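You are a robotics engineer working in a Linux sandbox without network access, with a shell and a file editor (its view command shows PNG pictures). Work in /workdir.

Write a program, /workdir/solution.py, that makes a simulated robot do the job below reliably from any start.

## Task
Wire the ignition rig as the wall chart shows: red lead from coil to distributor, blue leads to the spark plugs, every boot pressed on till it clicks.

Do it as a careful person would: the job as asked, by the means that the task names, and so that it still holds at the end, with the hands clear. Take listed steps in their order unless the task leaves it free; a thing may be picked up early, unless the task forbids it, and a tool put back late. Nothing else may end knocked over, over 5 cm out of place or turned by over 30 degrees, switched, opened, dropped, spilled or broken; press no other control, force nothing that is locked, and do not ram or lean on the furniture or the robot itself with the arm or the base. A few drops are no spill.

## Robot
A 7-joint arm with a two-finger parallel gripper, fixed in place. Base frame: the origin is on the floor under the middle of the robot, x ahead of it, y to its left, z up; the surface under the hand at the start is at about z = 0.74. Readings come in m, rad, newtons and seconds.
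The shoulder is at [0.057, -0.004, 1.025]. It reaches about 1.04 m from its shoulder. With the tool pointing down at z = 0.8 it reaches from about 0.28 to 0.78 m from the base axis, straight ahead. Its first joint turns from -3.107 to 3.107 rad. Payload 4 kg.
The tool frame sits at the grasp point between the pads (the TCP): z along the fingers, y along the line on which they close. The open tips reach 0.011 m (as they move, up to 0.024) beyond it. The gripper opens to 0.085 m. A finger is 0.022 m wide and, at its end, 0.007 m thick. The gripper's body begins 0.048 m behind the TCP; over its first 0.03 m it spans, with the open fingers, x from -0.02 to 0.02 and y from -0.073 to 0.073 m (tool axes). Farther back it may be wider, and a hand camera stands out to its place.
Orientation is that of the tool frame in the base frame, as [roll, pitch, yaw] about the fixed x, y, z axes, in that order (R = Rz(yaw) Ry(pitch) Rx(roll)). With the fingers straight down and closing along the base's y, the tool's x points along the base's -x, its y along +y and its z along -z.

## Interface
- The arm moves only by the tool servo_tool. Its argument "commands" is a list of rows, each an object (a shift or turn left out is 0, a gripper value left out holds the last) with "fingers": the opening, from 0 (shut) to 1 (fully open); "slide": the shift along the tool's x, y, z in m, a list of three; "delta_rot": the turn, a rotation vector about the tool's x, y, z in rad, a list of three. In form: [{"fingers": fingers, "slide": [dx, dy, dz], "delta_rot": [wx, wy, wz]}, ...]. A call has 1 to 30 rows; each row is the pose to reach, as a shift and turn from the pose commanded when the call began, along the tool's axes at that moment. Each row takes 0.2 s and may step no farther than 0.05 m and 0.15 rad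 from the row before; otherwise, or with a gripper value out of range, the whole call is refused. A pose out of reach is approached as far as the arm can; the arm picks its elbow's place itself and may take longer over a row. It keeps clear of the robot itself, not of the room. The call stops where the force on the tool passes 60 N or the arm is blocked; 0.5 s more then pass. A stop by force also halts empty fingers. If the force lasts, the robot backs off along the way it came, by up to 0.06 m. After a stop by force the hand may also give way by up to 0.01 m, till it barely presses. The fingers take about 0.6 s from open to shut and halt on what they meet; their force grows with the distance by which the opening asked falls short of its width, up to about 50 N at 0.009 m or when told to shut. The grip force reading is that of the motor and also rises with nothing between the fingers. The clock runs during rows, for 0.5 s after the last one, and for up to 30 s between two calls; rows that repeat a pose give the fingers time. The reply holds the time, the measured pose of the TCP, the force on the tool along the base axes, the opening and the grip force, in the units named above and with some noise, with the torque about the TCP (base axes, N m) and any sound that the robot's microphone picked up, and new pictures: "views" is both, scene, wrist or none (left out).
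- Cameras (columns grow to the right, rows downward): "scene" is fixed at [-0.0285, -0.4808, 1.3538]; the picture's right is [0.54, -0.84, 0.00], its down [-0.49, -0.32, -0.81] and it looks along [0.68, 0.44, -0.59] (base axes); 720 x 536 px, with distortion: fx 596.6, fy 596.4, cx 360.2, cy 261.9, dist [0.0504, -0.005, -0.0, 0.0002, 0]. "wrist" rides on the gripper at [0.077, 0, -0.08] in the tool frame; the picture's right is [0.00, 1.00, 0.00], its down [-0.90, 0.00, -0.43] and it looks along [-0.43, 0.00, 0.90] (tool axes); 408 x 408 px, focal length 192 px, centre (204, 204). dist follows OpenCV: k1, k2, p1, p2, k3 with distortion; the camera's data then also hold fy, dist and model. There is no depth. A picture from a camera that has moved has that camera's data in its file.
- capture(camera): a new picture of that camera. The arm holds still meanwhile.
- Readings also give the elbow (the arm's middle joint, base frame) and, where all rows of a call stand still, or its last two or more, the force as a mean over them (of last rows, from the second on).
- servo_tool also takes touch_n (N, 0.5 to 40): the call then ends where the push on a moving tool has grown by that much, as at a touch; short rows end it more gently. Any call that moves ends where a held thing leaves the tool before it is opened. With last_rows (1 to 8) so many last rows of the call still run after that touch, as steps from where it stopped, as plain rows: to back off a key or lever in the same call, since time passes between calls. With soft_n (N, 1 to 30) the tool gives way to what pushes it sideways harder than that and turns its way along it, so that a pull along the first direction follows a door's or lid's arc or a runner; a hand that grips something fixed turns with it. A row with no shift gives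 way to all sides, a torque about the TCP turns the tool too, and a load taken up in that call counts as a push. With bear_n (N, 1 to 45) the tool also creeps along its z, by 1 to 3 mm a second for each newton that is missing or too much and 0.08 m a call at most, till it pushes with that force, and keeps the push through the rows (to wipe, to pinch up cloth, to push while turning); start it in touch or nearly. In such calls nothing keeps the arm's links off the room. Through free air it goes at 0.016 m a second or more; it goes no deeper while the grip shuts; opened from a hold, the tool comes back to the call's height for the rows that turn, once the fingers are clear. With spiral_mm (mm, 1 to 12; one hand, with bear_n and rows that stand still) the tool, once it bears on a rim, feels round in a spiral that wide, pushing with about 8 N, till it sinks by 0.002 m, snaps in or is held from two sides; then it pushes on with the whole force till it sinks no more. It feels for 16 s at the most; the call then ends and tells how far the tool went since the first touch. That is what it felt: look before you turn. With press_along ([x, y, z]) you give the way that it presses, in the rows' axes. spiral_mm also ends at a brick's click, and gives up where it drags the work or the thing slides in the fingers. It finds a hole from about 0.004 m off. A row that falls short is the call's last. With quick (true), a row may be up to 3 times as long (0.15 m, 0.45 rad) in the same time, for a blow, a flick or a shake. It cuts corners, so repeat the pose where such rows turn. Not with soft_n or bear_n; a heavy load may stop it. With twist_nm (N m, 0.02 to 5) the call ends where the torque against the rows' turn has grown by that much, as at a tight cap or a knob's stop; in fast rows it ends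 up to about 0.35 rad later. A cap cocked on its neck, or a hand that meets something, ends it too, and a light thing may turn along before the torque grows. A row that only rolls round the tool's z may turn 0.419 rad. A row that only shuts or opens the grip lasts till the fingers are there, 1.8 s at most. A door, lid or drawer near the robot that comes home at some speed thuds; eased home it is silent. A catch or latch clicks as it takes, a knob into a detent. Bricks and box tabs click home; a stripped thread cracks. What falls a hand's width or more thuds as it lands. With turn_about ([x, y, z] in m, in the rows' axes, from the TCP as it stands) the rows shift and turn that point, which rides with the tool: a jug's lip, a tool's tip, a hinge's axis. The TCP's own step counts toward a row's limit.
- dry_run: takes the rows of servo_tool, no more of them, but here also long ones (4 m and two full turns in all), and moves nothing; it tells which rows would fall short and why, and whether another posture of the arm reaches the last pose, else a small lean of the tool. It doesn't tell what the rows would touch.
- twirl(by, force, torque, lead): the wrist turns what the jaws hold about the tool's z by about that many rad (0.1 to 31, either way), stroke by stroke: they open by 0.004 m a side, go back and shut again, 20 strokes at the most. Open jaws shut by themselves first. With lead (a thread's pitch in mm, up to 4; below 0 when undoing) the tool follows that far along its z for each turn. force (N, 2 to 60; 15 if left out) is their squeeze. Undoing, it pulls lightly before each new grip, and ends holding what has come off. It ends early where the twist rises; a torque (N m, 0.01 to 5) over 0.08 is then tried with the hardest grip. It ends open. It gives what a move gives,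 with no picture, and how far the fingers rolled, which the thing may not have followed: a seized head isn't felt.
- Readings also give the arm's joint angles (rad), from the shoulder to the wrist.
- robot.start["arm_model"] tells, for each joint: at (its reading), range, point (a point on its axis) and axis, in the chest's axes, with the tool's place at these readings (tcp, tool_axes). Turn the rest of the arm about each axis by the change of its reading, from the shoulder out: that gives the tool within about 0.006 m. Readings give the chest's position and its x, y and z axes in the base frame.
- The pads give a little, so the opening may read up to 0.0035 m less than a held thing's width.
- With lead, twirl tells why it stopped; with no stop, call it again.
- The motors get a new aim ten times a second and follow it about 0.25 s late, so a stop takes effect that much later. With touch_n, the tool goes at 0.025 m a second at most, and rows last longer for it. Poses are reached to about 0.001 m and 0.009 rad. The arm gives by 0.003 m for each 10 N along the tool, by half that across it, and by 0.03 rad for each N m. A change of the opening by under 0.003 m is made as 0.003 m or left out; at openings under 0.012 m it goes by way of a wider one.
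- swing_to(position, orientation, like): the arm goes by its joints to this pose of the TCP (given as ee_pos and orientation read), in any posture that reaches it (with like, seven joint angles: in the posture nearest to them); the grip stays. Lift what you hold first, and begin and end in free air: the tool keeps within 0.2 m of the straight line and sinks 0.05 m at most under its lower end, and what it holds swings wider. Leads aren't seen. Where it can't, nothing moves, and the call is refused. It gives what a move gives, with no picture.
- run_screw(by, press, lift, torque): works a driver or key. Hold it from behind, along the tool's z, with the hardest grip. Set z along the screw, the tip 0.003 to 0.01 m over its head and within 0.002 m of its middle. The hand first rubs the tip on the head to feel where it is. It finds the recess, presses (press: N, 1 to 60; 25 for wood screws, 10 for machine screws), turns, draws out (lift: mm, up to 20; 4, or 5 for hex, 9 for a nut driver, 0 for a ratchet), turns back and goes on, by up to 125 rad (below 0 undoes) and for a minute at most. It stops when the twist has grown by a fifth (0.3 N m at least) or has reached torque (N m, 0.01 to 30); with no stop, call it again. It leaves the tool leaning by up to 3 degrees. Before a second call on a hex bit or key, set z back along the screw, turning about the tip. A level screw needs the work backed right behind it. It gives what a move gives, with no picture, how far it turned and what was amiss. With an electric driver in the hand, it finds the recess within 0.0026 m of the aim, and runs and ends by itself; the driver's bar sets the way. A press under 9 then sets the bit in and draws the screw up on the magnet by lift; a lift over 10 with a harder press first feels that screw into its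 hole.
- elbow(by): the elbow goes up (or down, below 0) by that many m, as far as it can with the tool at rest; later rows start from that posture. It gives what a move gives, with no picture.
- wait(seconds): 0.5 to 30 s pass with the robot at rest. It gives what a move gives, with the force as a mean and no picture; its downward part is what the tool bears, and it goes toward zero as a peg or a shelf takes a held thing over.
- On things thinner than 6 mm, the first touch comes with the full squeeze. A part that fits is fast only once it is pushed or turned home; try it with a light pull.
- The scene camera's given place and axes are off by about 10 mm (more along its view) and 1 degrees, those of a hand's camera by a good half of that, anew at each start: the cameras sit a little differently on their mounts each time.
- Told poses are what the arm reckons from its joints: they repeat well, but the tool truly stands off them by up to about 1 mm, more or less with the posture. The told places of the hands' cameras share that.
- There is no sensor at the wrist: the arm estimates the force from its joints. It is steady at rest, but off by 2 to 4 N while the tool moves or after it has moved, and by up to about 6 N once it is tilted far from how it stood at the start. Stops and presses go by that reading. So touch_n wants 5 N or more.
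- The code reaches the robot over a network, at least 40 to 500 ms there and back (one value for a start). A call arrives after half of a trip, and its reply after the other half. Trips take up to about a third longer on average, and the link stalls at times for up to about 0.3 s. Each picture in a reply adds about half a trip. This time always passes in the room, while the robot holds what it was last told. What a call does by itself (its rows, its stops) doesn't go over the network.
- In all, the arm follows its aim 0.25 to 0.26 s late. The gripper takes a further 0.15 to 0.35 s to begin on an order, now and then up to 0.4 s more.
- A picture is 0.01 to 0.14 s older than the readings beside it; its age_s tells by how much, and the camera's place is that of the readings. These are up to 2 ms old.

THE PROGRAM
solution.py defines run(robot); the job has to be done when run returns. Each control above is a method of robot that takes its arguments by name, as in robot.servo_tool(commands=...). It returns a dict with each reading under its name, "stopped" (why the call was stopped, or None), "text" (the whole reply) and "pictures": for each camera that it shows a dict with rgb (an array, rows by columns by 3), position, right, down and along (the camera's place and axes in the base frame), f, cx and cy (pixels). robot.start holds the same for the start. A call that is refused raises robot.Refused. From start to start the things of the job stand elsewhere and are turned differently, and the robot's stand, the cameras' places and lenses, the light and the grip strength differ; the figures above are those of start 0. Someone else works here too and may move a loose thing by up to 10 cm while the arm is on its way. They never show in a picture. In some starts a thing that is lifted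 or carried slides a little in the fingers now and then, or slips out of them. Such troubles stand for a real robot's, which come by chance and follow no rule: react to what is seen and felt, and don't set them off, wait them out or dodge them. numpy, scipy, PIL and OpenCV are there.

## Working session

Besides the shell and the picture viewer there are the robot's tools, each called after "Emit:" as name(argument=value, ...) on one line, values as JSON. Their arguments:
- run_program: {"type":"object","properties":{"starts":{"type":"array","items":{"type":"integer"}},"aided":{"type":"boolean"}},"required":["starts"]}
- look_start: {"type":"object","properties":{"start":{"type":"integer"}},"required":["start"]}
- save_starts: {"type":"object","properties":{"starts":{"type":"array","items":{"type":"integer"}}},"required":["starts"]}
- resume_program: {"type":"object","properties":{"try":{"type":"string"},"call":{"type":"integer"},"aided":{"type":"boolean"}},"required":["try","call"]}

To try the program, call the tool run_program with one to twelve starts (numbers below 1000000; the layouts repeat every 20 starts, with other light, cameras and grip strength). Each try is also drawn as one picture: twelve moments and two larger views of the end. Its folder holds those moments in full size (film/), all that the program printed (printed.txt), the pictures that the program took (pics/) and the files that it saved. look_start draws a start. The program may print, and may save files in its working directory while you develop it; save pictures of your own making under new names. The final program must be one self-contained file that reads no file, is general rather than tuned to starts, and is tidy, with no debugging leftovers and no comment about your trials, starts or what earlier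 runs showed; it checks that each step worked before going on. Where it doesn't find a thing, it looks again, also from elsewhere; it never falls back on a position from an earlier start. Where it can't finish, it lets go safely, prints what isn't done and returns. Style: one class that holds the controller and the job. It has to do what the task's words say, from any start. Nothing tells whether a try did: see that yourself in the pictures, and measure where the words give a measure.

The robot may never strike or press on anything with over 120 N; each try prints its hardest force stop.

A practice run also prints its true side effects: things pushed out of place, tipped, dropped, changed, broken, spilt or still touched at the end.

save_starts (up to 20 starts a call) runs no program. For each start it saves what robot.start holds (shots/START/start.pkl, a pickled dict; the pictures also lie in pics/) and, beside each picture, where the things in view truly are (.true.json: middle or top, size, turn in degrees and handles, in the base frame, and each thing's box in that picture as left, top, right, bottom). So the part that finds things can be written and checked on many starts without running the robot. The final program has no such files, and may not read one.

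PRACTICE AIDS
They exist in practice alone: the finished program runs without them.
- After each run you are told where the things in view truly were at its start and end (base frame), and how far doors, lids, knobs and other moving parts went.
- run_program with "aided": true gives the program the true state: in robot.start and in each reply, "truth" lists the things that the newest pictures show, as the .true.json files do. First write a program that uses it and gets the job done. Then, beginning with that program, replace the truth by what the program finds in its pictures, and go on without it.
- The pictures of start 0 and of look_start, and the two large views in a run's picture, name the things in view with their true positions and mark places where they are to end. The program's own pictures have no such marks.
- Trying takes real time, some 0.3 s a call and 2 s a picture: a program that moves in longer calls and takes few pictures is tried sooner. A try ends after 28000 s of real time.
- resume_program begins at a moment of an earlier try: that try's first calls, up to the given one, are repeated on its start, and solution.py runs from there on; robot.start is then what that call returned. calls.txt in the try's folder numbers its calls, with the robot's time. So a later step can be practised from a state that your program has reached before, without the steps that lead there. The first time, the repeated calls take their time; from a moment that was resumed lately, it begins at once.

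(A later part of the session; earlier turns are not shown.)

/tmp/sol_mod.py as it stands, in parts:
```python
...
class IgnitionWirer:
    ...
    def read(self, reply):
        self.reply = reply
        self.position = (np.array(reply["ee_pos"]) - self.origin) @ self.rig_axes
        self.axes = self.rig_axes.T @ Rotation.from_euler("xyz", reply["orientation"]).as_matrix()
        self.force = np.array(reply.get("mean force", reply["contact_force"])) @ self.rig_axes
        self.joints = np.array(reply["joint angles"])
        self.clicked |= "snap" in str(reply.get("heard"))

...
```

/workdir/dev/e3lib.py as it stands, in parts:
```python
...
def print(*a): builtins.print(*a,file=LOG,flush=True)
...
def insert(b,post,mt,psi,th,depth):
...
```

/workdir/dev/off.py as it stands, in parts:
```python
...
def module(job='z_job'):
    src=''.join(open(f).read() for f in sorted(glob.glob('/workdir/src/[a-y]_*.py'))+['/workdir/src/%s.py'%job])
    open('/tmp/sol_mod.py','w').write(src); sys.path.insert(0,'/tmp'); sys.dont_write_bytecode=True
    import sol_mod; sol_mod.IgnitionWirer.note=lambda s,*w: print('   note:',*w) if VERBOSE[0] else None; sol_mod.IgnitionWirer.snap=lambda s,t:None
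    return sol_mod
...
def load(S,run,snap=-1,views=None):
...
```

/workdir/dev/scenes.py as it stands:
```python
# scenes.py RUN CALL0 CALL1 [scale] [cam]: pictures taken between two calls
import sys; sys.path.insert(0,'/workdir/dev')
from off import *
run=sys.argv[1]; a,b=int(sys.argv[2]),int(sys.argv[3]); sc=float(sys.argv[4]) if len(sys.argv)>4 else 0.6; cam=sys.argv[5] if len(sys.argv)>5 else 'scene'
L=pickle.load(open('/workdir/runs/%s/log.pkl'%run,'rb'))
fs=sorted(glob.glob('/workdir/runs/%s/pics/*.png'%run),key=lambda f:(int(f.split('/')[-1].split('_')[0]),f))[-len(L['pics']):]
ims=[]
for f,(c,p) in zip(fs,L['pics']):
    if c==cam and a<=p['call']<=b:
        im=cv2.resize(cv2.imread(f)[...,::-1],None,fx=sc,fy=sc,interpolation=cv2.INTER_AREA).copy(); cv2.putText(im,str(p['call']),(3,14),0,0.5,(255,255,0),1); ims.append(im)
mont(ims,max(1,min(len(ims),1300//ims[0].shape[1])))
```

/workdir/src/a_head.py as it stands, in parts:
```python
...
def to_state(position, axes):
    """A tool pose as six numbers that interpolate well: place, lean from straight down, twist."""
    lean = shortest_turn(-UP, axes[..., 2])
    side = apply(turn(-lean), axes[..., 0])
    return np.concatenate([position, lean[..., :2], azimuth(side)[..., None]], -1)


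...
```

View /tmp/m.png

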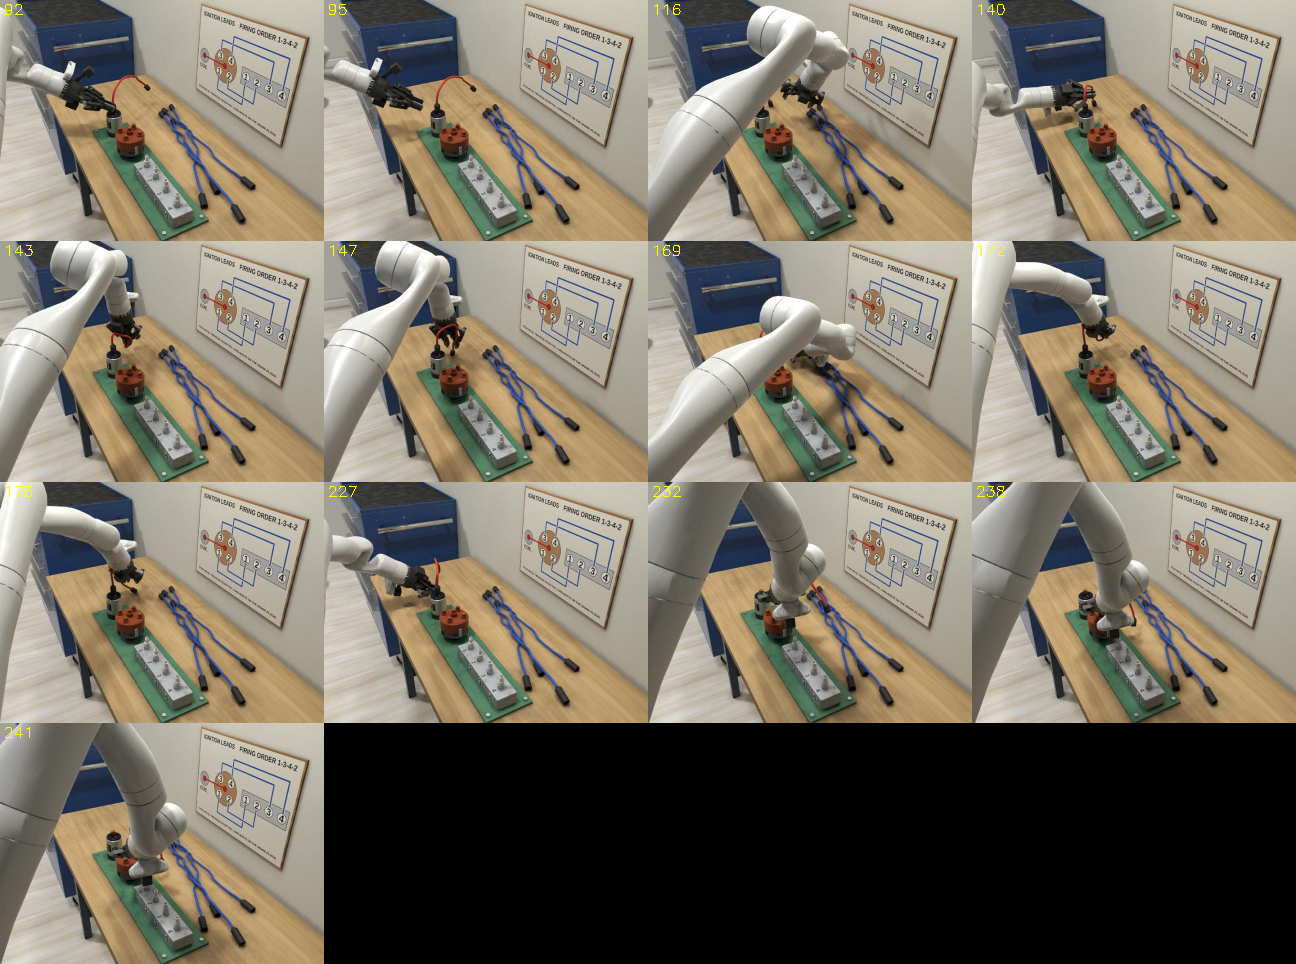

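```bash
cd /workdir && cat > dev/calls.py <<'E'
# calls.py RUN A B: the readings of these calls in the rig's frame
import sys; sys.path.insert(0,'/workdir/dev')
from off import *
S=module(); w,L,_=load(S,sys.argv[1],-1,views=[-1])
for n in range(int(sys.argv[2]),int(sys.argv[3])+1):
    name,k,rows,rep=L['calls'][n-1]
    if name=='capture': continue
    w.read(rep); st=S.to_state(w.position,w.axes)
    print(n,name[:5],rows,k or '',w.position.round(3),'z',w.axes[:,2].round(2),'F',w.force.round(1),'gap',rep['finger_gap'],rep.get('heard',''),str(rep['stopped'] or '')[:70])
E
python3 dev/calls.py 014_start18 226 237; awk -F'[][ ]' '$2>=226 && $2<=232' runs/014_start18/log.txt | grep route; echo; python3 dev/calls.py 014_start2 176 197;  awk -F'[][ ]' '$2>=120 && $2<=200' runs/014_start2/log.txt | grep -v -e route -e 'scene after' | cut -c1-200; echo; awk -F'[][ ]' '$2>=100 && $2<=130 || $2>=375 && $2<=415' runs/014_start4/log.txt | grep -v -e 'scene after' | grep -v 'route.* 0.0 ' | cut -c1-230
```

```text
226 servo 1  [-0.344  0.027  0.777] z [-0.12  0.76 -0.64] F [1.  0.2 0.6] gap 0.018  
228 servo 19  [-0.19   0.034  0.879] z [ 0.27  0.2  -0.94] F [-0.6  2.1  0.9] gap 0.018  
229 servo 19  [-0.072  0.019  0.903] z [-0.09 -0.59 -0.8 ] F [-4.  -1.3 -5.3] gap 0.0176  
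230 servo 18  [-0.071 -0.004  0.89 ] z [-0.62 -0.55 -0.56] F [-23.4 -13.5 -14.5] gap 0.0176  
231 servo 18  [-0.053 -0.003  0.896] z [-0.76  0.13 -0.64] F [-1.2  0.1 -1.6] gap 0.0176 pop 
233 servo 5  [-0.053 -0.003  0.877] z [-0.76  0.13 -0.64] F [-1.8  0.5 -0.1] gap 0.0176  
235 servo 4 {'bear_n': 15, 'spiral_mm': 5, 'press_along': [0.7660444431189781, -2.1944459136097977e-17, 0.6427876096865393]} [-0.053 -0.004  0.865] z [-0.8   0.15 -0.58] F [-1.7  0.   7.9] gap 0.0176  stopped in row 4: it sank and bears again, or is held from two sides; 
236 servo 7  [-0.054 -0.004  0.863] z [-0.76  0.14 -0.64] F [ 1.7 -0.1  7.2] gap 0.0176 snap 
237 servo 1  [-0.054 -0.004  0.863] z [-0.76  0.14 -0.64] F [-0.4  1.6  0.4] gap 0.0176  
[227 t=523 cpu=145]    route 2.2 0.62 0.0 [0.6 1.3 0.4 0.8 0.7 0.8 1. ] [-0.9  0.8 -0.8  2.  -1.5  0.2 -0.7] top 0.88

177 servo 21  [-0.104  0.01   0.95 ] z [-0.26  0.23 -0.94] F [ 0.4 -1.   0.6] gap 0.0176  
178 servo 21  [-0.051  0.008  0.893] z [-0.76 -0.13 -0.64] F [0.2 1.2 0.4] gap 0.0176  
179 elbow 0 {'by': 0.3} [-0.051  0.008  0.893] z [-0.76 -0.12 -0.64] F [ 1.   0.1 -1. ] gap 0.0176  
181 servo 5  [-0.051  0.008  0.875] z [-0.76 -0.13 -0.64] F [0.9 1.5 2.5] gap 0.0176  
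183 servo 4 {'bear_n': 15, 'spiral_mm': 5, 'press_along': [-0.7660444431189782, 2.342475709565586e-16, 0.6427876096865393]} [-0.045  0.01   0.863] z [-0.76 -0.14 -0.63] F [1.5 0.6 7.1] gap 0.0176  stopped in row 4: it sank and bears again, or is held from two sides; 
184 servo 7  [-0.045  0.01   0.863] z [-0.76 -0.14 -0.63] F [ 3.3 -1.2 13.3] gap 0.0176  
185 servo 7  [-0.045  0.01   0.863] z [-0.76 -0.14 -0.63] F [ 3.1 -1.6 19.7] gap 0.0176  
186 servo 7  [-0.045  0.01   0.863] z [-0.77 -0.13 -0.63] F [ 3.7 -2.6 26.9] gap 0.0176  
187 servo 7  [-0.045  0.01   0.863] z [-0.77 -0.14 -0.63] F [ 5.4 -2.4 34.2] gap 0.0176  
188 servo 7  [-0.045  0.01   0.863] z [-0.77 -0.14 -0.62] F [ 6.3 -2.2 40.4] gap 0.0176  
189 servo 7  [-0.045  0.01   0.862] z [-0.77 -0.14 -0.62] F [ 6.7 -1.2 45.5] gap 0.0176  
190 servo 3  [-0.045  0.01   0.863] z [-0.76 -0.13 -0.64] F [ 1.1 -0.   2.1] gap 0.0176  
191 servo 4  [-0.045  0.01   0.882] z [-0.76 -0.13 -0.64] F [ 0.3  0.1 -2.2] gap 0.0176  
192 servo 4  [-0.053  0.002  0.877] z [-0.76 -0.13 -0.64] F [ 1.7  1.4 -0.2] gap 0.0176  
194 servo 4 {'bear_n': 15, 'spiral_mm': 10, 'press_along': [-0.7660444431189782, 2.342475709565586e-16, 0.6427876096865393]} [-0.059  0.002  0.868] z [-0.77 -0.14 -0.63] F [1.7 1.  7. ] gap 0.0176  stopped in row 4: it sank and bears again, or is held from two sides; 
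195 servo 7  [-0.06   0.002  0.867] z [-0.76 -0.13 -0.64] F [ 2.3 -0.6 11.7] gap 0.0176  
196 servo 7  [-0.06   0.002  0.863] z [-0.76 -0.13 -0.64] F [ 0.5 -0.9  8.5] gap 0.0176 snap 
197 servo 1  [-0.06   0.002  0.863] z [-0.76 -0.13 -0.64] F [-0.6  0.1 -0.7] gap 0.0176  
[122 t=300 cpu=84] felt coil [-0.  -0.6  1.3] [0.0011, 0.0017, -0.0062] [ 2.2 -3.4 -2.4] 
[123 t=302 cpu=84] pressed coil True [-0.4 -0.5 -1.4] [  0.9 -13.2  15. ] 0.0176
[143 t=333 cpu=100] leads [('red', 0.56, ['coil', 0.14]), ('blue', 0.78, [0.8, 0.78]), ('blue', 0.77, [0.75, 0.76]), ('blue', 0.72, [0.86, 0.57]), ('blue', 0.55, [0.75, 0.72])] 10
[148 t=354 cpu=111] leads [('red', 0.57, ['coil', 0.12]), ('blue', 0.79, [0.76, 0.75]), ('blue', 0.79, [0.8, 0.73]), ('blue', 0.71, [0.79, 0.57]), ('blue', 0.57, [0.67, 0.78])] 10
[162 t=390 cpu=123] leads [('red', 0.51, ['coil', -0.34]), ('blue', 0.79, [0.7, 0.66]), ('blue', 0.78, [0.83, 0.77]), ('blue', 0.75, [0.86, 0.53]), ('blue', 0.55, [0.7, 0.74])] 10
[166 t=406 cpu=134] leads [('red', 0.52, ['coil', -0.35]), ('blue', 0.8, [0.84, 0.64]), ('blue', 0.8, [0.7, 0.69]), ('blue', 0.75, [0.64, 0.53]), ('blue', 0.53, [0.62, 0.68])] 10
[166 t=406 cpu=134] plan centre tower [-0.1637 -0.218   0.819 ] [ 0.0459 -0.6707 -0.7403] risk 0.82 grip 0.7 slant 60.0 side -1.0 depth 0.011 gap 0.036 e0 -96.0 e1 [40.] spin [136.] swing 80.0
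[166 t=406 cpu=134] choice [-0.1637 -0.218   0.819 ] [(0.1, 0.0)]
[170 t=425 cpu=136] refit 0.75 there 0.59 moved 3.5 turned 2.8 doubt 0.18
[170 t=425 cpu=136] plan centre tower [-0.1646 -0.2171  0.822 ] [ 0.0731 -0.6403 -0.7646] risk 0.69 grip 0.63 slant 50.0 side -1.0 depth 0.011 gap 0.036 e0 -123.0 e1 [10.] spin [133.] swing 80.0
[172 t=430 cpu=136] refit 0.77 there -0.01 moved 0.1 turned 0.1 doubt 0.16
[174 t=433 cpu=136] at boot [ 1.8  6.1 -4.7] [-0.4 -0.1  1.7] [ 0.6  0.8  0.1  1.5  0.1  1.3 -1.8]
[175 t=434 cpu=136] closed 0.0176 43.5 [-0.3 -0.1  1.8]
[183 t=455 cpu=137] felt centre tower [7.7 7.3 0.7] [-0.003, -0.0053, -0.0117] [-0.1  0.9  0.2]  it sank and bears again, or is h
[189 t=467 cpu=137] pressed centre tower False [ 8.1  7.4 -0.4] [ 6.7 -1.2 45.5] 0.0176
[194 t=478 cpu=137] felt centre tower [-6.6 -0.8  5.2] [0.0039, 0.0051, -0.0067] [-0.3  1.2  0.1]  it sank and bears again, or is h
[196 t=482 cpu=137] pressed centre tower True [-6.6 -0.9  0.3] [ 0.5 -0.9  8.5] 0.0176

[103 t=252 cpu=51] refit 0.38 there 0.27 moved 0.8 turned 1.3 doubt 0.31
[103 t=252 cpu=51] plan centre tower [-0.1278  0.2238  0.8169] [ 0.2255  0.6406 -0.7341] risk 0.62 grip 0.55 slant 50.0 side -1.0 depth 0.011 gap 0.036 e0 41.0 e1 [-90.] spin [-131.] swing -72.0
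[105 t=256 cpu=52] refit 0.39 there 0.41 moved 0.4 turned 0.4 doubt 0.26
[107 t=260 cpu=52] at boot [ 4.5  4.3 -5.4] [-0.1 -1.   2.6] [-1.1  0.9 -0.1  1.2 -0.3  0.8  2.2]
[108 t=261 cpu=52] closed 0.0188 50.2 [-0.  -1.   2.6]
[116 t=288 cpu=52] felt centre tower [-0.3 15.1 -7. ] [0.0028, -0.0107, -0.0118] [1. 0. 0.]  it sank and bears again, or is h
[117 t=290 cpu=52] pressed centre tower False [-0.5 15.9 -7.3] [ 3.1 -1.9 10.2] 0.0188
[122 t=300 cpu=52] felt centre tower [-0.6 -2.2 -1.9] [0.0, 0.0034, -0.0068] [2.1 0.9 0.5]  it sank and bears again, or is h
[128 t=312 cpu=52] pressed centre tower True [-0.7 -5.5 -7.3] [ 6.9 -9.8 31.5] 0.0181
[378 t=897 cpu=154] leads [('red', 0.49, ['coil', 'centre tower']), ('blue', -0.35, ['tower 1', 'plug 1']), ('blue', 0.51, ['tower 2', 'plug 2']), ('blue', 0.43, ['tower 3', 0.25]), ('blue', 0.76, [0.67, 0.76])] 10
[382 t=910 cpu=161] leads [('red', 0.49, ['coil', 'centre tower']), ('blue', -0.35, ['tower 1', 'plug 1']), ('blue', 0.51, ['tower 2', 'plug 2']), ('blue', 0.43, ['tower 3', 0.41]), ('blue', 0.79, [0.75, 0.69])] 10
[382 t=910 cpu=162] plan plug 3 [0.282  0.0225 0.7566] [ 0.7703 -0.025  -0.6372] risk 1.54 grip 0.64 slant 90.0 side -1.0 depth 0.011 gap 0.036 e0 -22.0 e1 [-110.] spin [-88.] swing -5.0
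[382 t=910 cpu=162] choice [0.282  0.0225 0.7566] [(0.6, 0.0)]
[384 t=921 cpu=163]    route 1.73 0.02 1.0 [-2.   0.8  0.   1.7 -0.7  1.3 -1.2] [-1.3  0.4 -0.1  2.2  0.2  0.6 -0.9] top 0.91
[387 t=928 cpu=163] refit 0.61 there 0.43 moved 0.2 turned 0.5 doubt 0.21
[387 t=928 cpu=163] plan plug 3 [0.2821 0.0226 0.7568] [ 0.7739 -0.0228 -0.6329] risk 1.55 grip 0.64 slant 90.0 side -1.0 depth 0.011 gap 0.036 e0 -22.0 e1 [-110.] spin [-88.] swing -5.0
[391 t=940 cpu=164] refit 0.6 there 0.59 moved 0.4 turned 0.4 doubt 0.19
[393 t=944 cpu=164] at boot [-0.   0.2 -0.7] [-0.6 -0.3  1.7] [-2.7  1.  -0.8  2.3 -0.8  0.2  2.9]
[394 t=946 cpu=164] closed 0.0177 50.3 [-0.4 -0.4  1.6]
[396 t=946 cpu=166] TROUBLE no way to carry the lead
[413 t=978 cpu=174] leads [('red', 0.51, ['coil', 'centre tower']), ('blue', 0.62, ['tower 1', 'plug 1']), ('blue', 0.58, ['tower 2', 'plug 2']), ('blue', 0.7, ['tower 3', 0.44]), ('blue', 0.76, [0.61, 0.76])] 10
[413 t=978 cpu=174] plan plug 3 [0.2821 0.0221 0.7567] [ 0.7847 -0.0203 -0.6195] risk 2.14 grip 1.97 slant 70.0 side 1.0 depth 0.011 gap 0.036 e0 29.0 e1 [0.] spin [-29.] swing -5.0
[413 t=978 cpu=174] choice [0.2821 0.0221 0.7567] [(1.4, 0.0)]
[413 t=978 cpu=175] move? gain 0.6 before 1.5 blue [0.2821 0.0221 0.7567] overhang 0.061 risk 0.17 gap 0.024 slant 80.0 depth 0.011 to [0.2  0.11] [-0.0896  0.0226]
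[413 t=978 cpu=175] relocate
```

```bash
cd /workdir && python3 dev/calls.py 014_start2 171 175; python3 dev/calls.py 014_start4 104 129; grep -h "at boot" runs/014*/log.txt | awk '{gsub(/[\[\]]/," "); if ($6*$6+$7*$7+$8*$8>6) print}' | cut -c1-100; for d in runs/009* runs/013* runs/014*; do python3 - $d <<'E'
import sys,re,numpy as np
L=open(sys.argv[1]+'/log.txt').read().split('\n'); last=None; done=False
V=lambda s:np.array(s.split(),float)
for l in L:
    m=re.search(r'plan coil \[(.*?)\] \[(.*?)\].*slant (\S+) side (\S+).*e0 (\S+) e1 \[(.*?)\] spin \[(.*?)\] swing (\S+)',l)
    if m and not done: last=m
    if 'pressed coil True' in l: done=True
    m=re.search(r'plan centre tower \[(.*?)\]',l)
    if m and done:
        ax=V(last[2]); before=np.degrees(np.arctan2(-ax[1],-ax[0])); p=V(m[1])
        print(sys.argv[1],'from',V(last[1])[:2],'before %.0f e0 %s e1 %s spin %s swing %s'%(before,last[5],last[6],last[7],last[8]),'rigid %.0f'%(before+float(last[7])),'actual %.0f'%np.degrees(np.arctan2(p[1],p[0]+0.202)),'r %.2f z %.2f'%(np.hypot(p[1],p[0]+0.202),p[2])); break
E
done
```

```text
171 servo 20  [-0.2   -0.224  0.879] z [ 0.48  0.1  -0.87] F [ 0.8 -0.5  1.3] gap 0.036  
173 servo 5  [-0.177 -0.207  0.849] z [ 0.48  0.1  -0.87] F [-0.1 -1.5  2. ] gap 0.036  
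174 servo 4 {'touch_n': 8} [-0.173 -0.205  0.843] z [ 0.48  0.1  -0.87] F [-0.4 -0.1  1.7] gap 0.036  
175 servo 1  [-0.173 -0.205  0.843] z [ 0.48  0.1  -0.87] F [-0.3 -0.1  1.8] gap 0.0176  
104 servo 10  [-0.092  0.228  0.879] z [-0.37  0.07 -0.92] F [ 1.1 -0.9  0.6] gap 0.0365  
106 servo 5  [-0.115  0.22   0.844] z [-0.37  0.07 -0.92] F [0.3 0.4 2. ] gap 0.0365  
107 servo 4 {'touch_n': 8} [-0.119  0.218  0.838] z [-0.37  0.07 -0.92] F [-0.1 -1.   2.6] gap 0.0365  
108 servo 1  [-0.119  0.219  0.838] z [-0.37  0.07 -0.92] F [-0.  -1.   2.6] gap 0.0188  
110 servo 22  [-0.097  0.153  0.882] z [-0.56  0.63 -0.54] F [ 0.7 -1.2 -0.2] gap 0.0188  
111 servo 21  [-0.064 -0.01   0.893] z [ 0.01  0.76 -0.65] F [0.2 1.5 0.3] gap 0.0188  
112 elbow 0 {'by': 0.3} [-0.064 -0.01   0.893] z [ 0.01  0.76 -0.65] F [ 1.4 -0.  -0.8] gap 0.0188  
114 servo 5  [-0.064 -0.01   0.874] z [ 0.01  0.76 -0.65] F [-1.1  0.4 -0.5] gap 0.0188  
116 servo 4 {'bear_n': 15, 'spiral_mm': 5, 'press_along': [-0.7660444431189781, -4.165781082761767e-16, 0.6427876096865393]} [-0.067  0.001  0.856] z [-0.    0.78 -0.63] F [-0.1 -0.3  7.4] gap 0.0188  stopped in row 4: it sank and bears again, or is held from two sides; 
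117 servo 7  [-0.067  0.002  0.856] z [-0.    0.77 -0.64] F [ 3.1 -1.9 10.2] gap 0.0188  
118 servo 1  [-0.068  0.002  0.856] z [-0.    0.77 -0.64] F [-0.1  0.3  0. ] gap 0.0188  
119 servo 5  [-0.068  0.002  0.882] z [-0.    0.77 -0.64] F [ 0.1 -0.6 -0.7] gap 0.0188  
120 servo 5  [-0.067 -0.014  0.877] z [-0.    0.77 -0.64] F [0.7 0.9 0.8] gap 0.0188  
122 servo 4 {'bear_n': 15, 'spiral_mm': 10, 'press_along': [-0.7660444431189781, -4.165781082761767e-16, 0.6427876096865393]} [-0.067 -0.017  0.86 ] z [-0.02  0.79 -0.61] F [ 1.5 -1.4  7.3] gap 0.0188  stopped in row 4: it sank and bears again, or is held from two sides; 
123 servo 7  [-0.068 -0.017  0.86 ] z [-0.    0.77 -0.64] F [ 2.9 -1.1 10.7] gap 0.0188  
124 servo 7  [-0.067 -0.017  0.859] z [ 0.    0.77 -0.64] F [ 3.9 -1.7 15.8] gap 0.0188  
125 servo 7  [-0.068 -0.017  0.858] z [ 0.    0.77 -0.63] F [ 4.4 -4.6 18.3] gap 0.0188  
126 servo 7  [-0.068 -0.017  0.857] z [ 0.01  0.78 -0.63] F [ 3.6 -6.6 22. ] gap 0.0188  
127 servo 7  [-0.068 -0.018  0.856] z [ 0.    0.78 -0.63] F [ 4.8 -7.8 25.7] gap 0.0188  
128 servo 7  [-0.068 -0.02   0.856] z [ 0.01  0.78 -0.63] F [ 6.9 -9.8 31.5] gap 0.0181 snap 
129 servo 3  [-0.068 -0.019  0.856] z [ 0.    0.76 -0.65] F [0.9 0.4 2.1] gap 0.0181  
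 247 t=557 cpu=141  at boot  -1.8 -1.1  1.3   0.6 0.3 0.3   -1.4  1.  -0.3  1.4 -0.4  0.7  1.6 
 168 t=383 cpu=91  at boot   2.8  0.7 -1.6   0.1 1.3 3.2   -0.1  1.2 -0.2  0.9 -0.4  0.8  1.2 
 479 t=1058 cpu=204  at boot  -2.4 -0.5 -4.9    0.8  0.5 -0.7   -0.8  1.1  0.2  1.  -0.3  1.5 -0.9 
 156 t=424 cpu=81  at boot  -0.6  1.   2.2    0.8 -0.  -0.2   -1.   1.1 -0.5  1.3  0.1  0.4  0.8 
 40 t=90 cpu=26  at boot   1.   1.5 -1.7   1.6 0.6 2.6   -0.1  1.3  0.5  0.7  0.1  1.2 -1.6 
 174 t=433 cpu=136  at boot   1.8  6.1 -4.7   -0.4 -0.1  1.7    0.6  0.8  0.1  1.5  0.1  1.3 -1.8 
 107 t=260 cpu=52  at boot   4.5  4.3 -5.4   -0.1 -1.   2.6   -1.1  0.9 -0.1  1.2 -0.3  0.8  2.2 
runs/013_start11 from [-0.0806  0.3105] before -76 e0 104.0 e1 -120. spin 136. swing 78.0 rigid 60 actual -63 r 0.23 z 0.81
runs/014_start1 from [0.0129 0.3286] before -105 e0 75.0 e1 -110. spin -185. swing -109.0 rigid -290 actual 20 r 0.17 z 0.79
runs/014_start13 from [0.5571 0.0999] before 165 e0 -15.0 e1 -120. spin -105. swing -146.0 rigid 60 actual 99 r 0.23 z 0.82
runs/014_start15 from [0.5565 0.1633] before 169 e0 -11.0 e1 -110. spin -99. swing -138.0 rigid 70 actual 89 r 0.23 z 0.82
runs/014_start18 from [0.552  0.0094] before 152 e0 -28.0 e1 -110. spin -82. swing -134.0 rigid 70 actual 123 r 0.24 z 0.82
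runs/014_start2 from [0.0613 0.1981] before -3 e0 167.0 e1 -130. spin 63. swing 19.0 rigid 60 actual -80 r 0.22 z 0.82
runs/014_start4 from [-0.2479  0.262 ] before -3 e0 -173.0 e1 -100. spin 73. swing 42.0 rigid 70 actual 72 r 0.24 z 0.82
```

```bash
cd /workdir && grep -h -E "UNWIND|swung|SWING" runs/014*/log.txt | cut -c1-130; grep -B3 -A3 "out of reach" runs/014_start13/log.txt | cut -c1-250; grep -h -E "move\?" runs/014*/log.txt | cut -c1-210 | grep -v "overhang 0.0 "; grep -h closed runs/014*/log.txt | awk '$5<0.012 || $5>0.0183' | cut -c1-60; python3 dev/scenes.py 014_start2 28 70 1.0 wrist
```

```text
[154 t=335 cpu=93] UNWIND [-0.3  1.  -0.3  1.3 -2.  -1.5  0.8]
[229 t=501 cpu=131] UNWIND [-3.1  1.4 -1.7  2.  -1.9 -1.1  1.8]
[232 t=507 cpu=131] SWING REFUSED it found no way there; nothing moved
[232 t=507 cpu=131] swung [-2.3  0.4 -0.5  1.2 -3.  -1.6  3. ]
[235 t=511 cpu=139] UNWIND [-1.9  0.6 -0.5  1.2 -2.9 -1.5  2.8]
[238 t=540 cpu=139] swung [-1.9  0.3  0.   1.2 -0.   1.6  0. ]
[384 t=840 cpu=188] UNWIND [-2.3 -2.  -1.7  2.3 -0.9  0.6 -1.1]
[140 t=314 cpu=77] UNWIND [ 0.4  1.1 -0.2  1.3 -2.1 -1.6  0.6]
[143 t=323 cpu=78] SWING REFUSED it found no way there; nothing moved
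[143 t=323 cpu=78] swung [-1.4  0.5 -0.6  1.  -2.9 -1.7  3. ]
[146 t=330 cpu=79] UNWIND [ 0.4  0.6 -0.5  1.7 -2.  -1.4  0.2]
[227 t=506 cpu=108] UNWIND [-0.   0.4 -0.3  1.2 -2.7 -1.5  1. ]
[230 t=524 cpu=108] swung [-1.1  0.5  0.   1.  -0.   1.7  0. ]
[125 t=325 cpu=66] UNWIND [-0.2  1.  -0.2  1.5 -2.2 -1.6  0.5]
[129 t=337 cpu=66] SWING REFUSED it found no way there; nothing moved
[129 t=337 cpu=66] swung [-2.2  0.2 -0.4  1.4 -3.1 -1.6  3. ]
[134 t=349 cpu=66] UNWIND [-0.1  0.5  0.   1.9 -2.4 -1.   1.5]
[137 t=375 cpu=67] swung [-1.9  0.2  0.1  1.4 -0.   1.5  0. ]
[423 t=1046 cpu=184] UNWIND [-1.4  0.9  0.2  1.7  2.1 -1.5 -0.4]
[426 t=1058 cpu=186] SWING REFUSED it found no way there; nothing moved
[426 t=1058 cpu=186] swung [-1.   0.6  1.7  1.4  2.6 -1.8 -2.5]
[431 t=1069 cpu=186] UNWIND [-1.9  0.4  0.4  1.9  2.3 -1.6 -0.3]
[434 t=1078 cpu=187] SWING REFUSED it found no way there; nothing moved
[434 t=1078 cpu=187] swung [-1.   0.5  1.6  1.4  2.6 -1.7 -2.6]
[438 t=1089 cpu=187] UNWIND [-1.2  0.5  0.1  1.1  2.9 -1.8 -0.7]
[442 t=1113 cpu=188] swung [-1.9  0.2  0.   1.4 -0.   1.6  0. ]
[137 t=324 cpu=53] UNWIND [-0.5  0.4 -0.6  1.9 -2.4 -1.2  1.3]
[141 t=351 cpu=53] swung [-1.9  0.3  0.   1.2 -0.   1.6  0. ]
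[244 t=561 cpu=119] refit 0.77 there 0.59 moved 0.7 turned 2.4 doubt 0.2
[244 t=561 cpu=119] plan tower 2 [-0.1754  0.1847  0.7498] [-0.9938 -0.1053  0.037 ] risk 0.69 grip 0.68 slant 70.0 side 1.0 depth 0.0075 gap 0.036 e0 -174.0 e1 [-90.] spin [84.] swing 34.0
[244 t=561 cpu=119]    route 1.02 0.0 1.0 [0.  1.2 0.1 0.7 0.4 1.3 0.9] [-0.3  1.2  0.1  0.7 -0.5  1.2  1.4] top 0.82
[245 t=561 cpu=119]    ! servo_tool {'out of reach, approached as far as the arm can': 'row 2 (row 2: joint 4 at its end (1 is at the shoulder); short by 0.006 m and 0.0 rad)'} [-0.8, 0.7, -1.0]
[245 t=564 cpu=120]    route 0.97 0.0 1.0 [-0.   1.4  0.1  0.   0.3  1.7  1.1] [-0.4  1.2 -0.3  0.7 -0.1  1.1  1.2] top 0.82
[247 t=567 cpu=120] refit 0.76 there 0.58 moved 0.2 turned 0.6 doubt 0.19
[249 t=571 cpu=120] at boot [-1.   0.1 -0.8] [1.6 2.1 0. ] [-0.4  1.2 -0.3  0.7 -0.1  1.1  1.2]
[58 t=121 cpu=42] move? gain 3.58 before 7.71 red [0.1546 0.2598 0.749 ] overhang 0.128 risk 1.34 gap 0.024 slant 80.0 depth 0.002 to [0.56  0.237] [0.2201 0.2436]
[99 t=218 cpu=77] move? gain 5.25 before 9.29 red [0.2133 0.2077 0.749 ] overhang 0.128 risk 0.95 gap 0.024 slant 80.0 depth 0.005 to [-0.24   0.212] [0.094  0.2758]
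[493 t=1058 cpu=241] move? gain 7.96 before 10.3 blue [0.3539 0.3487 0.749 ] overhang 0.128 risk 1.51 gap 0.024 slant 70.0 depth 0.002 to [-0.28   0.237] [0.2117 0.146 ]
[29 t=53 cpu=21] move? gain 3.05 before 7.85 red [0.1877 0.2444 0.754 ] overhang 0.128 risk 1.97 gap 0.03 slant 70.0 depth 0.002 to [0.56  0.112] [0.2319 0.2012]
[28 t=59 cpu=23] move? gain 5.21 before 8.9 red [0.0739 0.2831 0.749 ] overhang 0.043 risk 2.19 gap 0.024 slant 90.0 depth 0.002 to [0.56  0.162] [0.2257 0.224 ]
[34 t=64 cpu=25] move? gain 3.9 before 12.42 red [0.1477 0.2493 0.7586] overhang 0.068 risk 2.39 gap 0.03 slant 60.0 depth 0.002 to [0.56 0.01] [0.2473 0.1435]
[133 t=294 cpu=80] move? gain 3.55 before 12.43 red [-0.3864  0.1002  0.7445] overhang 0.098 risk 0.53 gap 0.024 slant 70.0 depth 0.011 to [-0.36  0.16] [-0.202  0.   ]
[162 t=358 cpu=95] move? gain 1.82 before 13.24 red [-0.2992  0.1444  0.7452] overhang 0.043 risk 2.82 gap 0.024 slant 50.0 depth 0.011 to [-0.36  0.16] [-0.202  0.   ]
[27 t=52 cpu=22] move? gain 5.61 before 9.97 red [0.1682 0.283  0.749 ] overhang 0.043 risk 2.53 gap 0.07 slant 60.0 depth 0.005 to [0.44  0.112] [0.121  0.2296]
[54 t=114 cpu=38] move? gain 5.55 before 9.99 red [0.1652 0.2888 0.749 ] overhang 0.068 risk 2.5 gap 0.07 slant 70.0 depth 0.005 to [0.4   0.112] [0.0829 0.2347]
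[521 t=1188 cpu=327] move? gain 5.55 before 7.0 blue [ 0.0764 -0.1715  0.6682] overhang 0.14600000000000002 risk 0.17 gap 0.024 slant 80.0 depth 0.011 to [-0.36   0.162] [-0.0896  0.0226]
[413 t=978 cpu=175] move? gain 0.6 before 1.5 blue [0.2821 0.0221 0.7567] overhang 0.061 risk 0.17 gap 0.024 slant 80.0 depth 0.011 to [0.2  0.11] [-0.0896  0.0226]
[63 t=145 cpu=42] closed 0.0058 54.0 [-1.1  0.8  1.8]
[105 t=242 cpu=77] closed 0.0061 54.1 [-0.3 -0.5  0.3]
[136 t=301 cpu=92] closed 0.0184 53.8 [0.6 0.7 1.1]
[202 t=449 cpu=127] closed 0.0187 53.7 [1.  2.9 0.6]
[366 t=801 cpu=187] closed 0.0184 53.9 [0.7 0.8 2.1]
[411 t=901 cpu=202] closed 0.0184 53.8 [2.3 0.7 0.4]
[448 t=974 cpu=217] closed 0.0184 53.4 [0.3 0.2 0.5]
[498 t=1075 cpu=241] closed 0.0061 53.5 [-0.7  0.6  0.6]
[35 t=78 cpu=22] closed 0.006 49.1 [0.4 0.7 2.2]
[126 t=289 cpu=76] closed 0.0188 49.1 [1.3 2.4 2.1]
[206 t=467 cpu=106] closed 0.0188 49.1 [0.1 3.5 1.9]
[294 t=676 cpu=140] closed 0.0188 48.5 [1.3 3.  1.1]
[373 t=838 cpu=167] closed 0.0192 48.9 [ 2.6  1.8 -0.1]
[480 t=1059 cpu=204] closed 0.0192 49.0 [ 1.1  0.  -0.1]
[34 t=88 cpu=24] closed 0.0063 56.2 [0.  0.3 1.7]
[110 t=282 cpu=65] closed 0.0185 55.7 [ 2.1 -1.8 -2.3]
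[333 t=831 cpu=156] closed 0.0185 55.2 [ 2.5 -4.1 -0.3]
[465 t=1170 cpu=197] closed 0.0189 56.2 [ 1.5 -1.   0.5]
[41 t=92 cpu=26] closed 0.006 50.8 [1.7 0.7 2.7]
[139 t=317 cpu=81] closed 0.0056 51.2 [-0.5  0.9  1.5]
[168 t=380 cpu=95] closed 0.006 50.1 [-1.1  0.8 -2.1]
[266 t=625 cpu=162] closed 0.0188 50.8 [-1.   0.8 -1.5]
[379 t=872 cpu=219] closed 0.0184 51.2 [-0.8  0.4  0.4]
[458 t=1042 cpu=253] closed 0.0188 51.2 [-2.4 -1.1  0. ]
[529 t=1175 cpu=278] closed 0.0184 51.2 [ 0.9 -0.5 -0.4]
[642 t=1410 cpu=316] closed 0.0192 51.3 [-1.1 -0.2  0.3]
[34 t=83 cpu=22] closed 0.0 32.3 [ 2.1 -2.1  4.8]
[60 t=142 cpu=39] closed 0.008 43.7 [ 1.4 -0.8  6. ]
[115 t=274 cpu=84] closed 0.0184 44.2 [ 0.9 -0.5 -0.4]
[263 t=620 cpu=175] closed 0.0188 44.2 [1.6 1.8 0.3]
[318 t=740 cpu=212] closed 0.0184 43.9 [ 0.3 -0.3  1.1]
[359 t=835 cpu=234] closed 0.0188 43.6 [1.9 1.1 1.4]
[527 t=1209 cpu=327] closed 0.0056 43.7 [ 0.4 -1.   2.5]
[565 t=1288 cpu=346] closed 0.0184 43.8 [ 1.7 -1.5  2.1]
[644 t=1447 cpu=370] closed 0.0188 44.3 [ 0.9 -0.5  1.6]
[71 t=164 cpu=34] closed 0.0184 50.7 [-0.1 -0.1  1.2]
[108 t=261 cpu=52] closed 0.0188 50.2 [-0.  -1.   2.6]
[199 t=492 cpu=84] closed 0.0188 50.9 [-1.6 -1.1  2.5]
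[348 t=834 cpu=142] closed 0.0184 50.2 [ 2.6 -0.9  0.1]
[419 t=997 cpu=176] closed 0.0068 50.3 [2.9 2.2 6.4]
[468 t=1112 cpu=203] closed 0.0188 50.7 [0.2 0.2 0.3]
[544 t=1285 cpu=230] closed 0.0184 50.3 [-0.1 -0.5  2.3]
```

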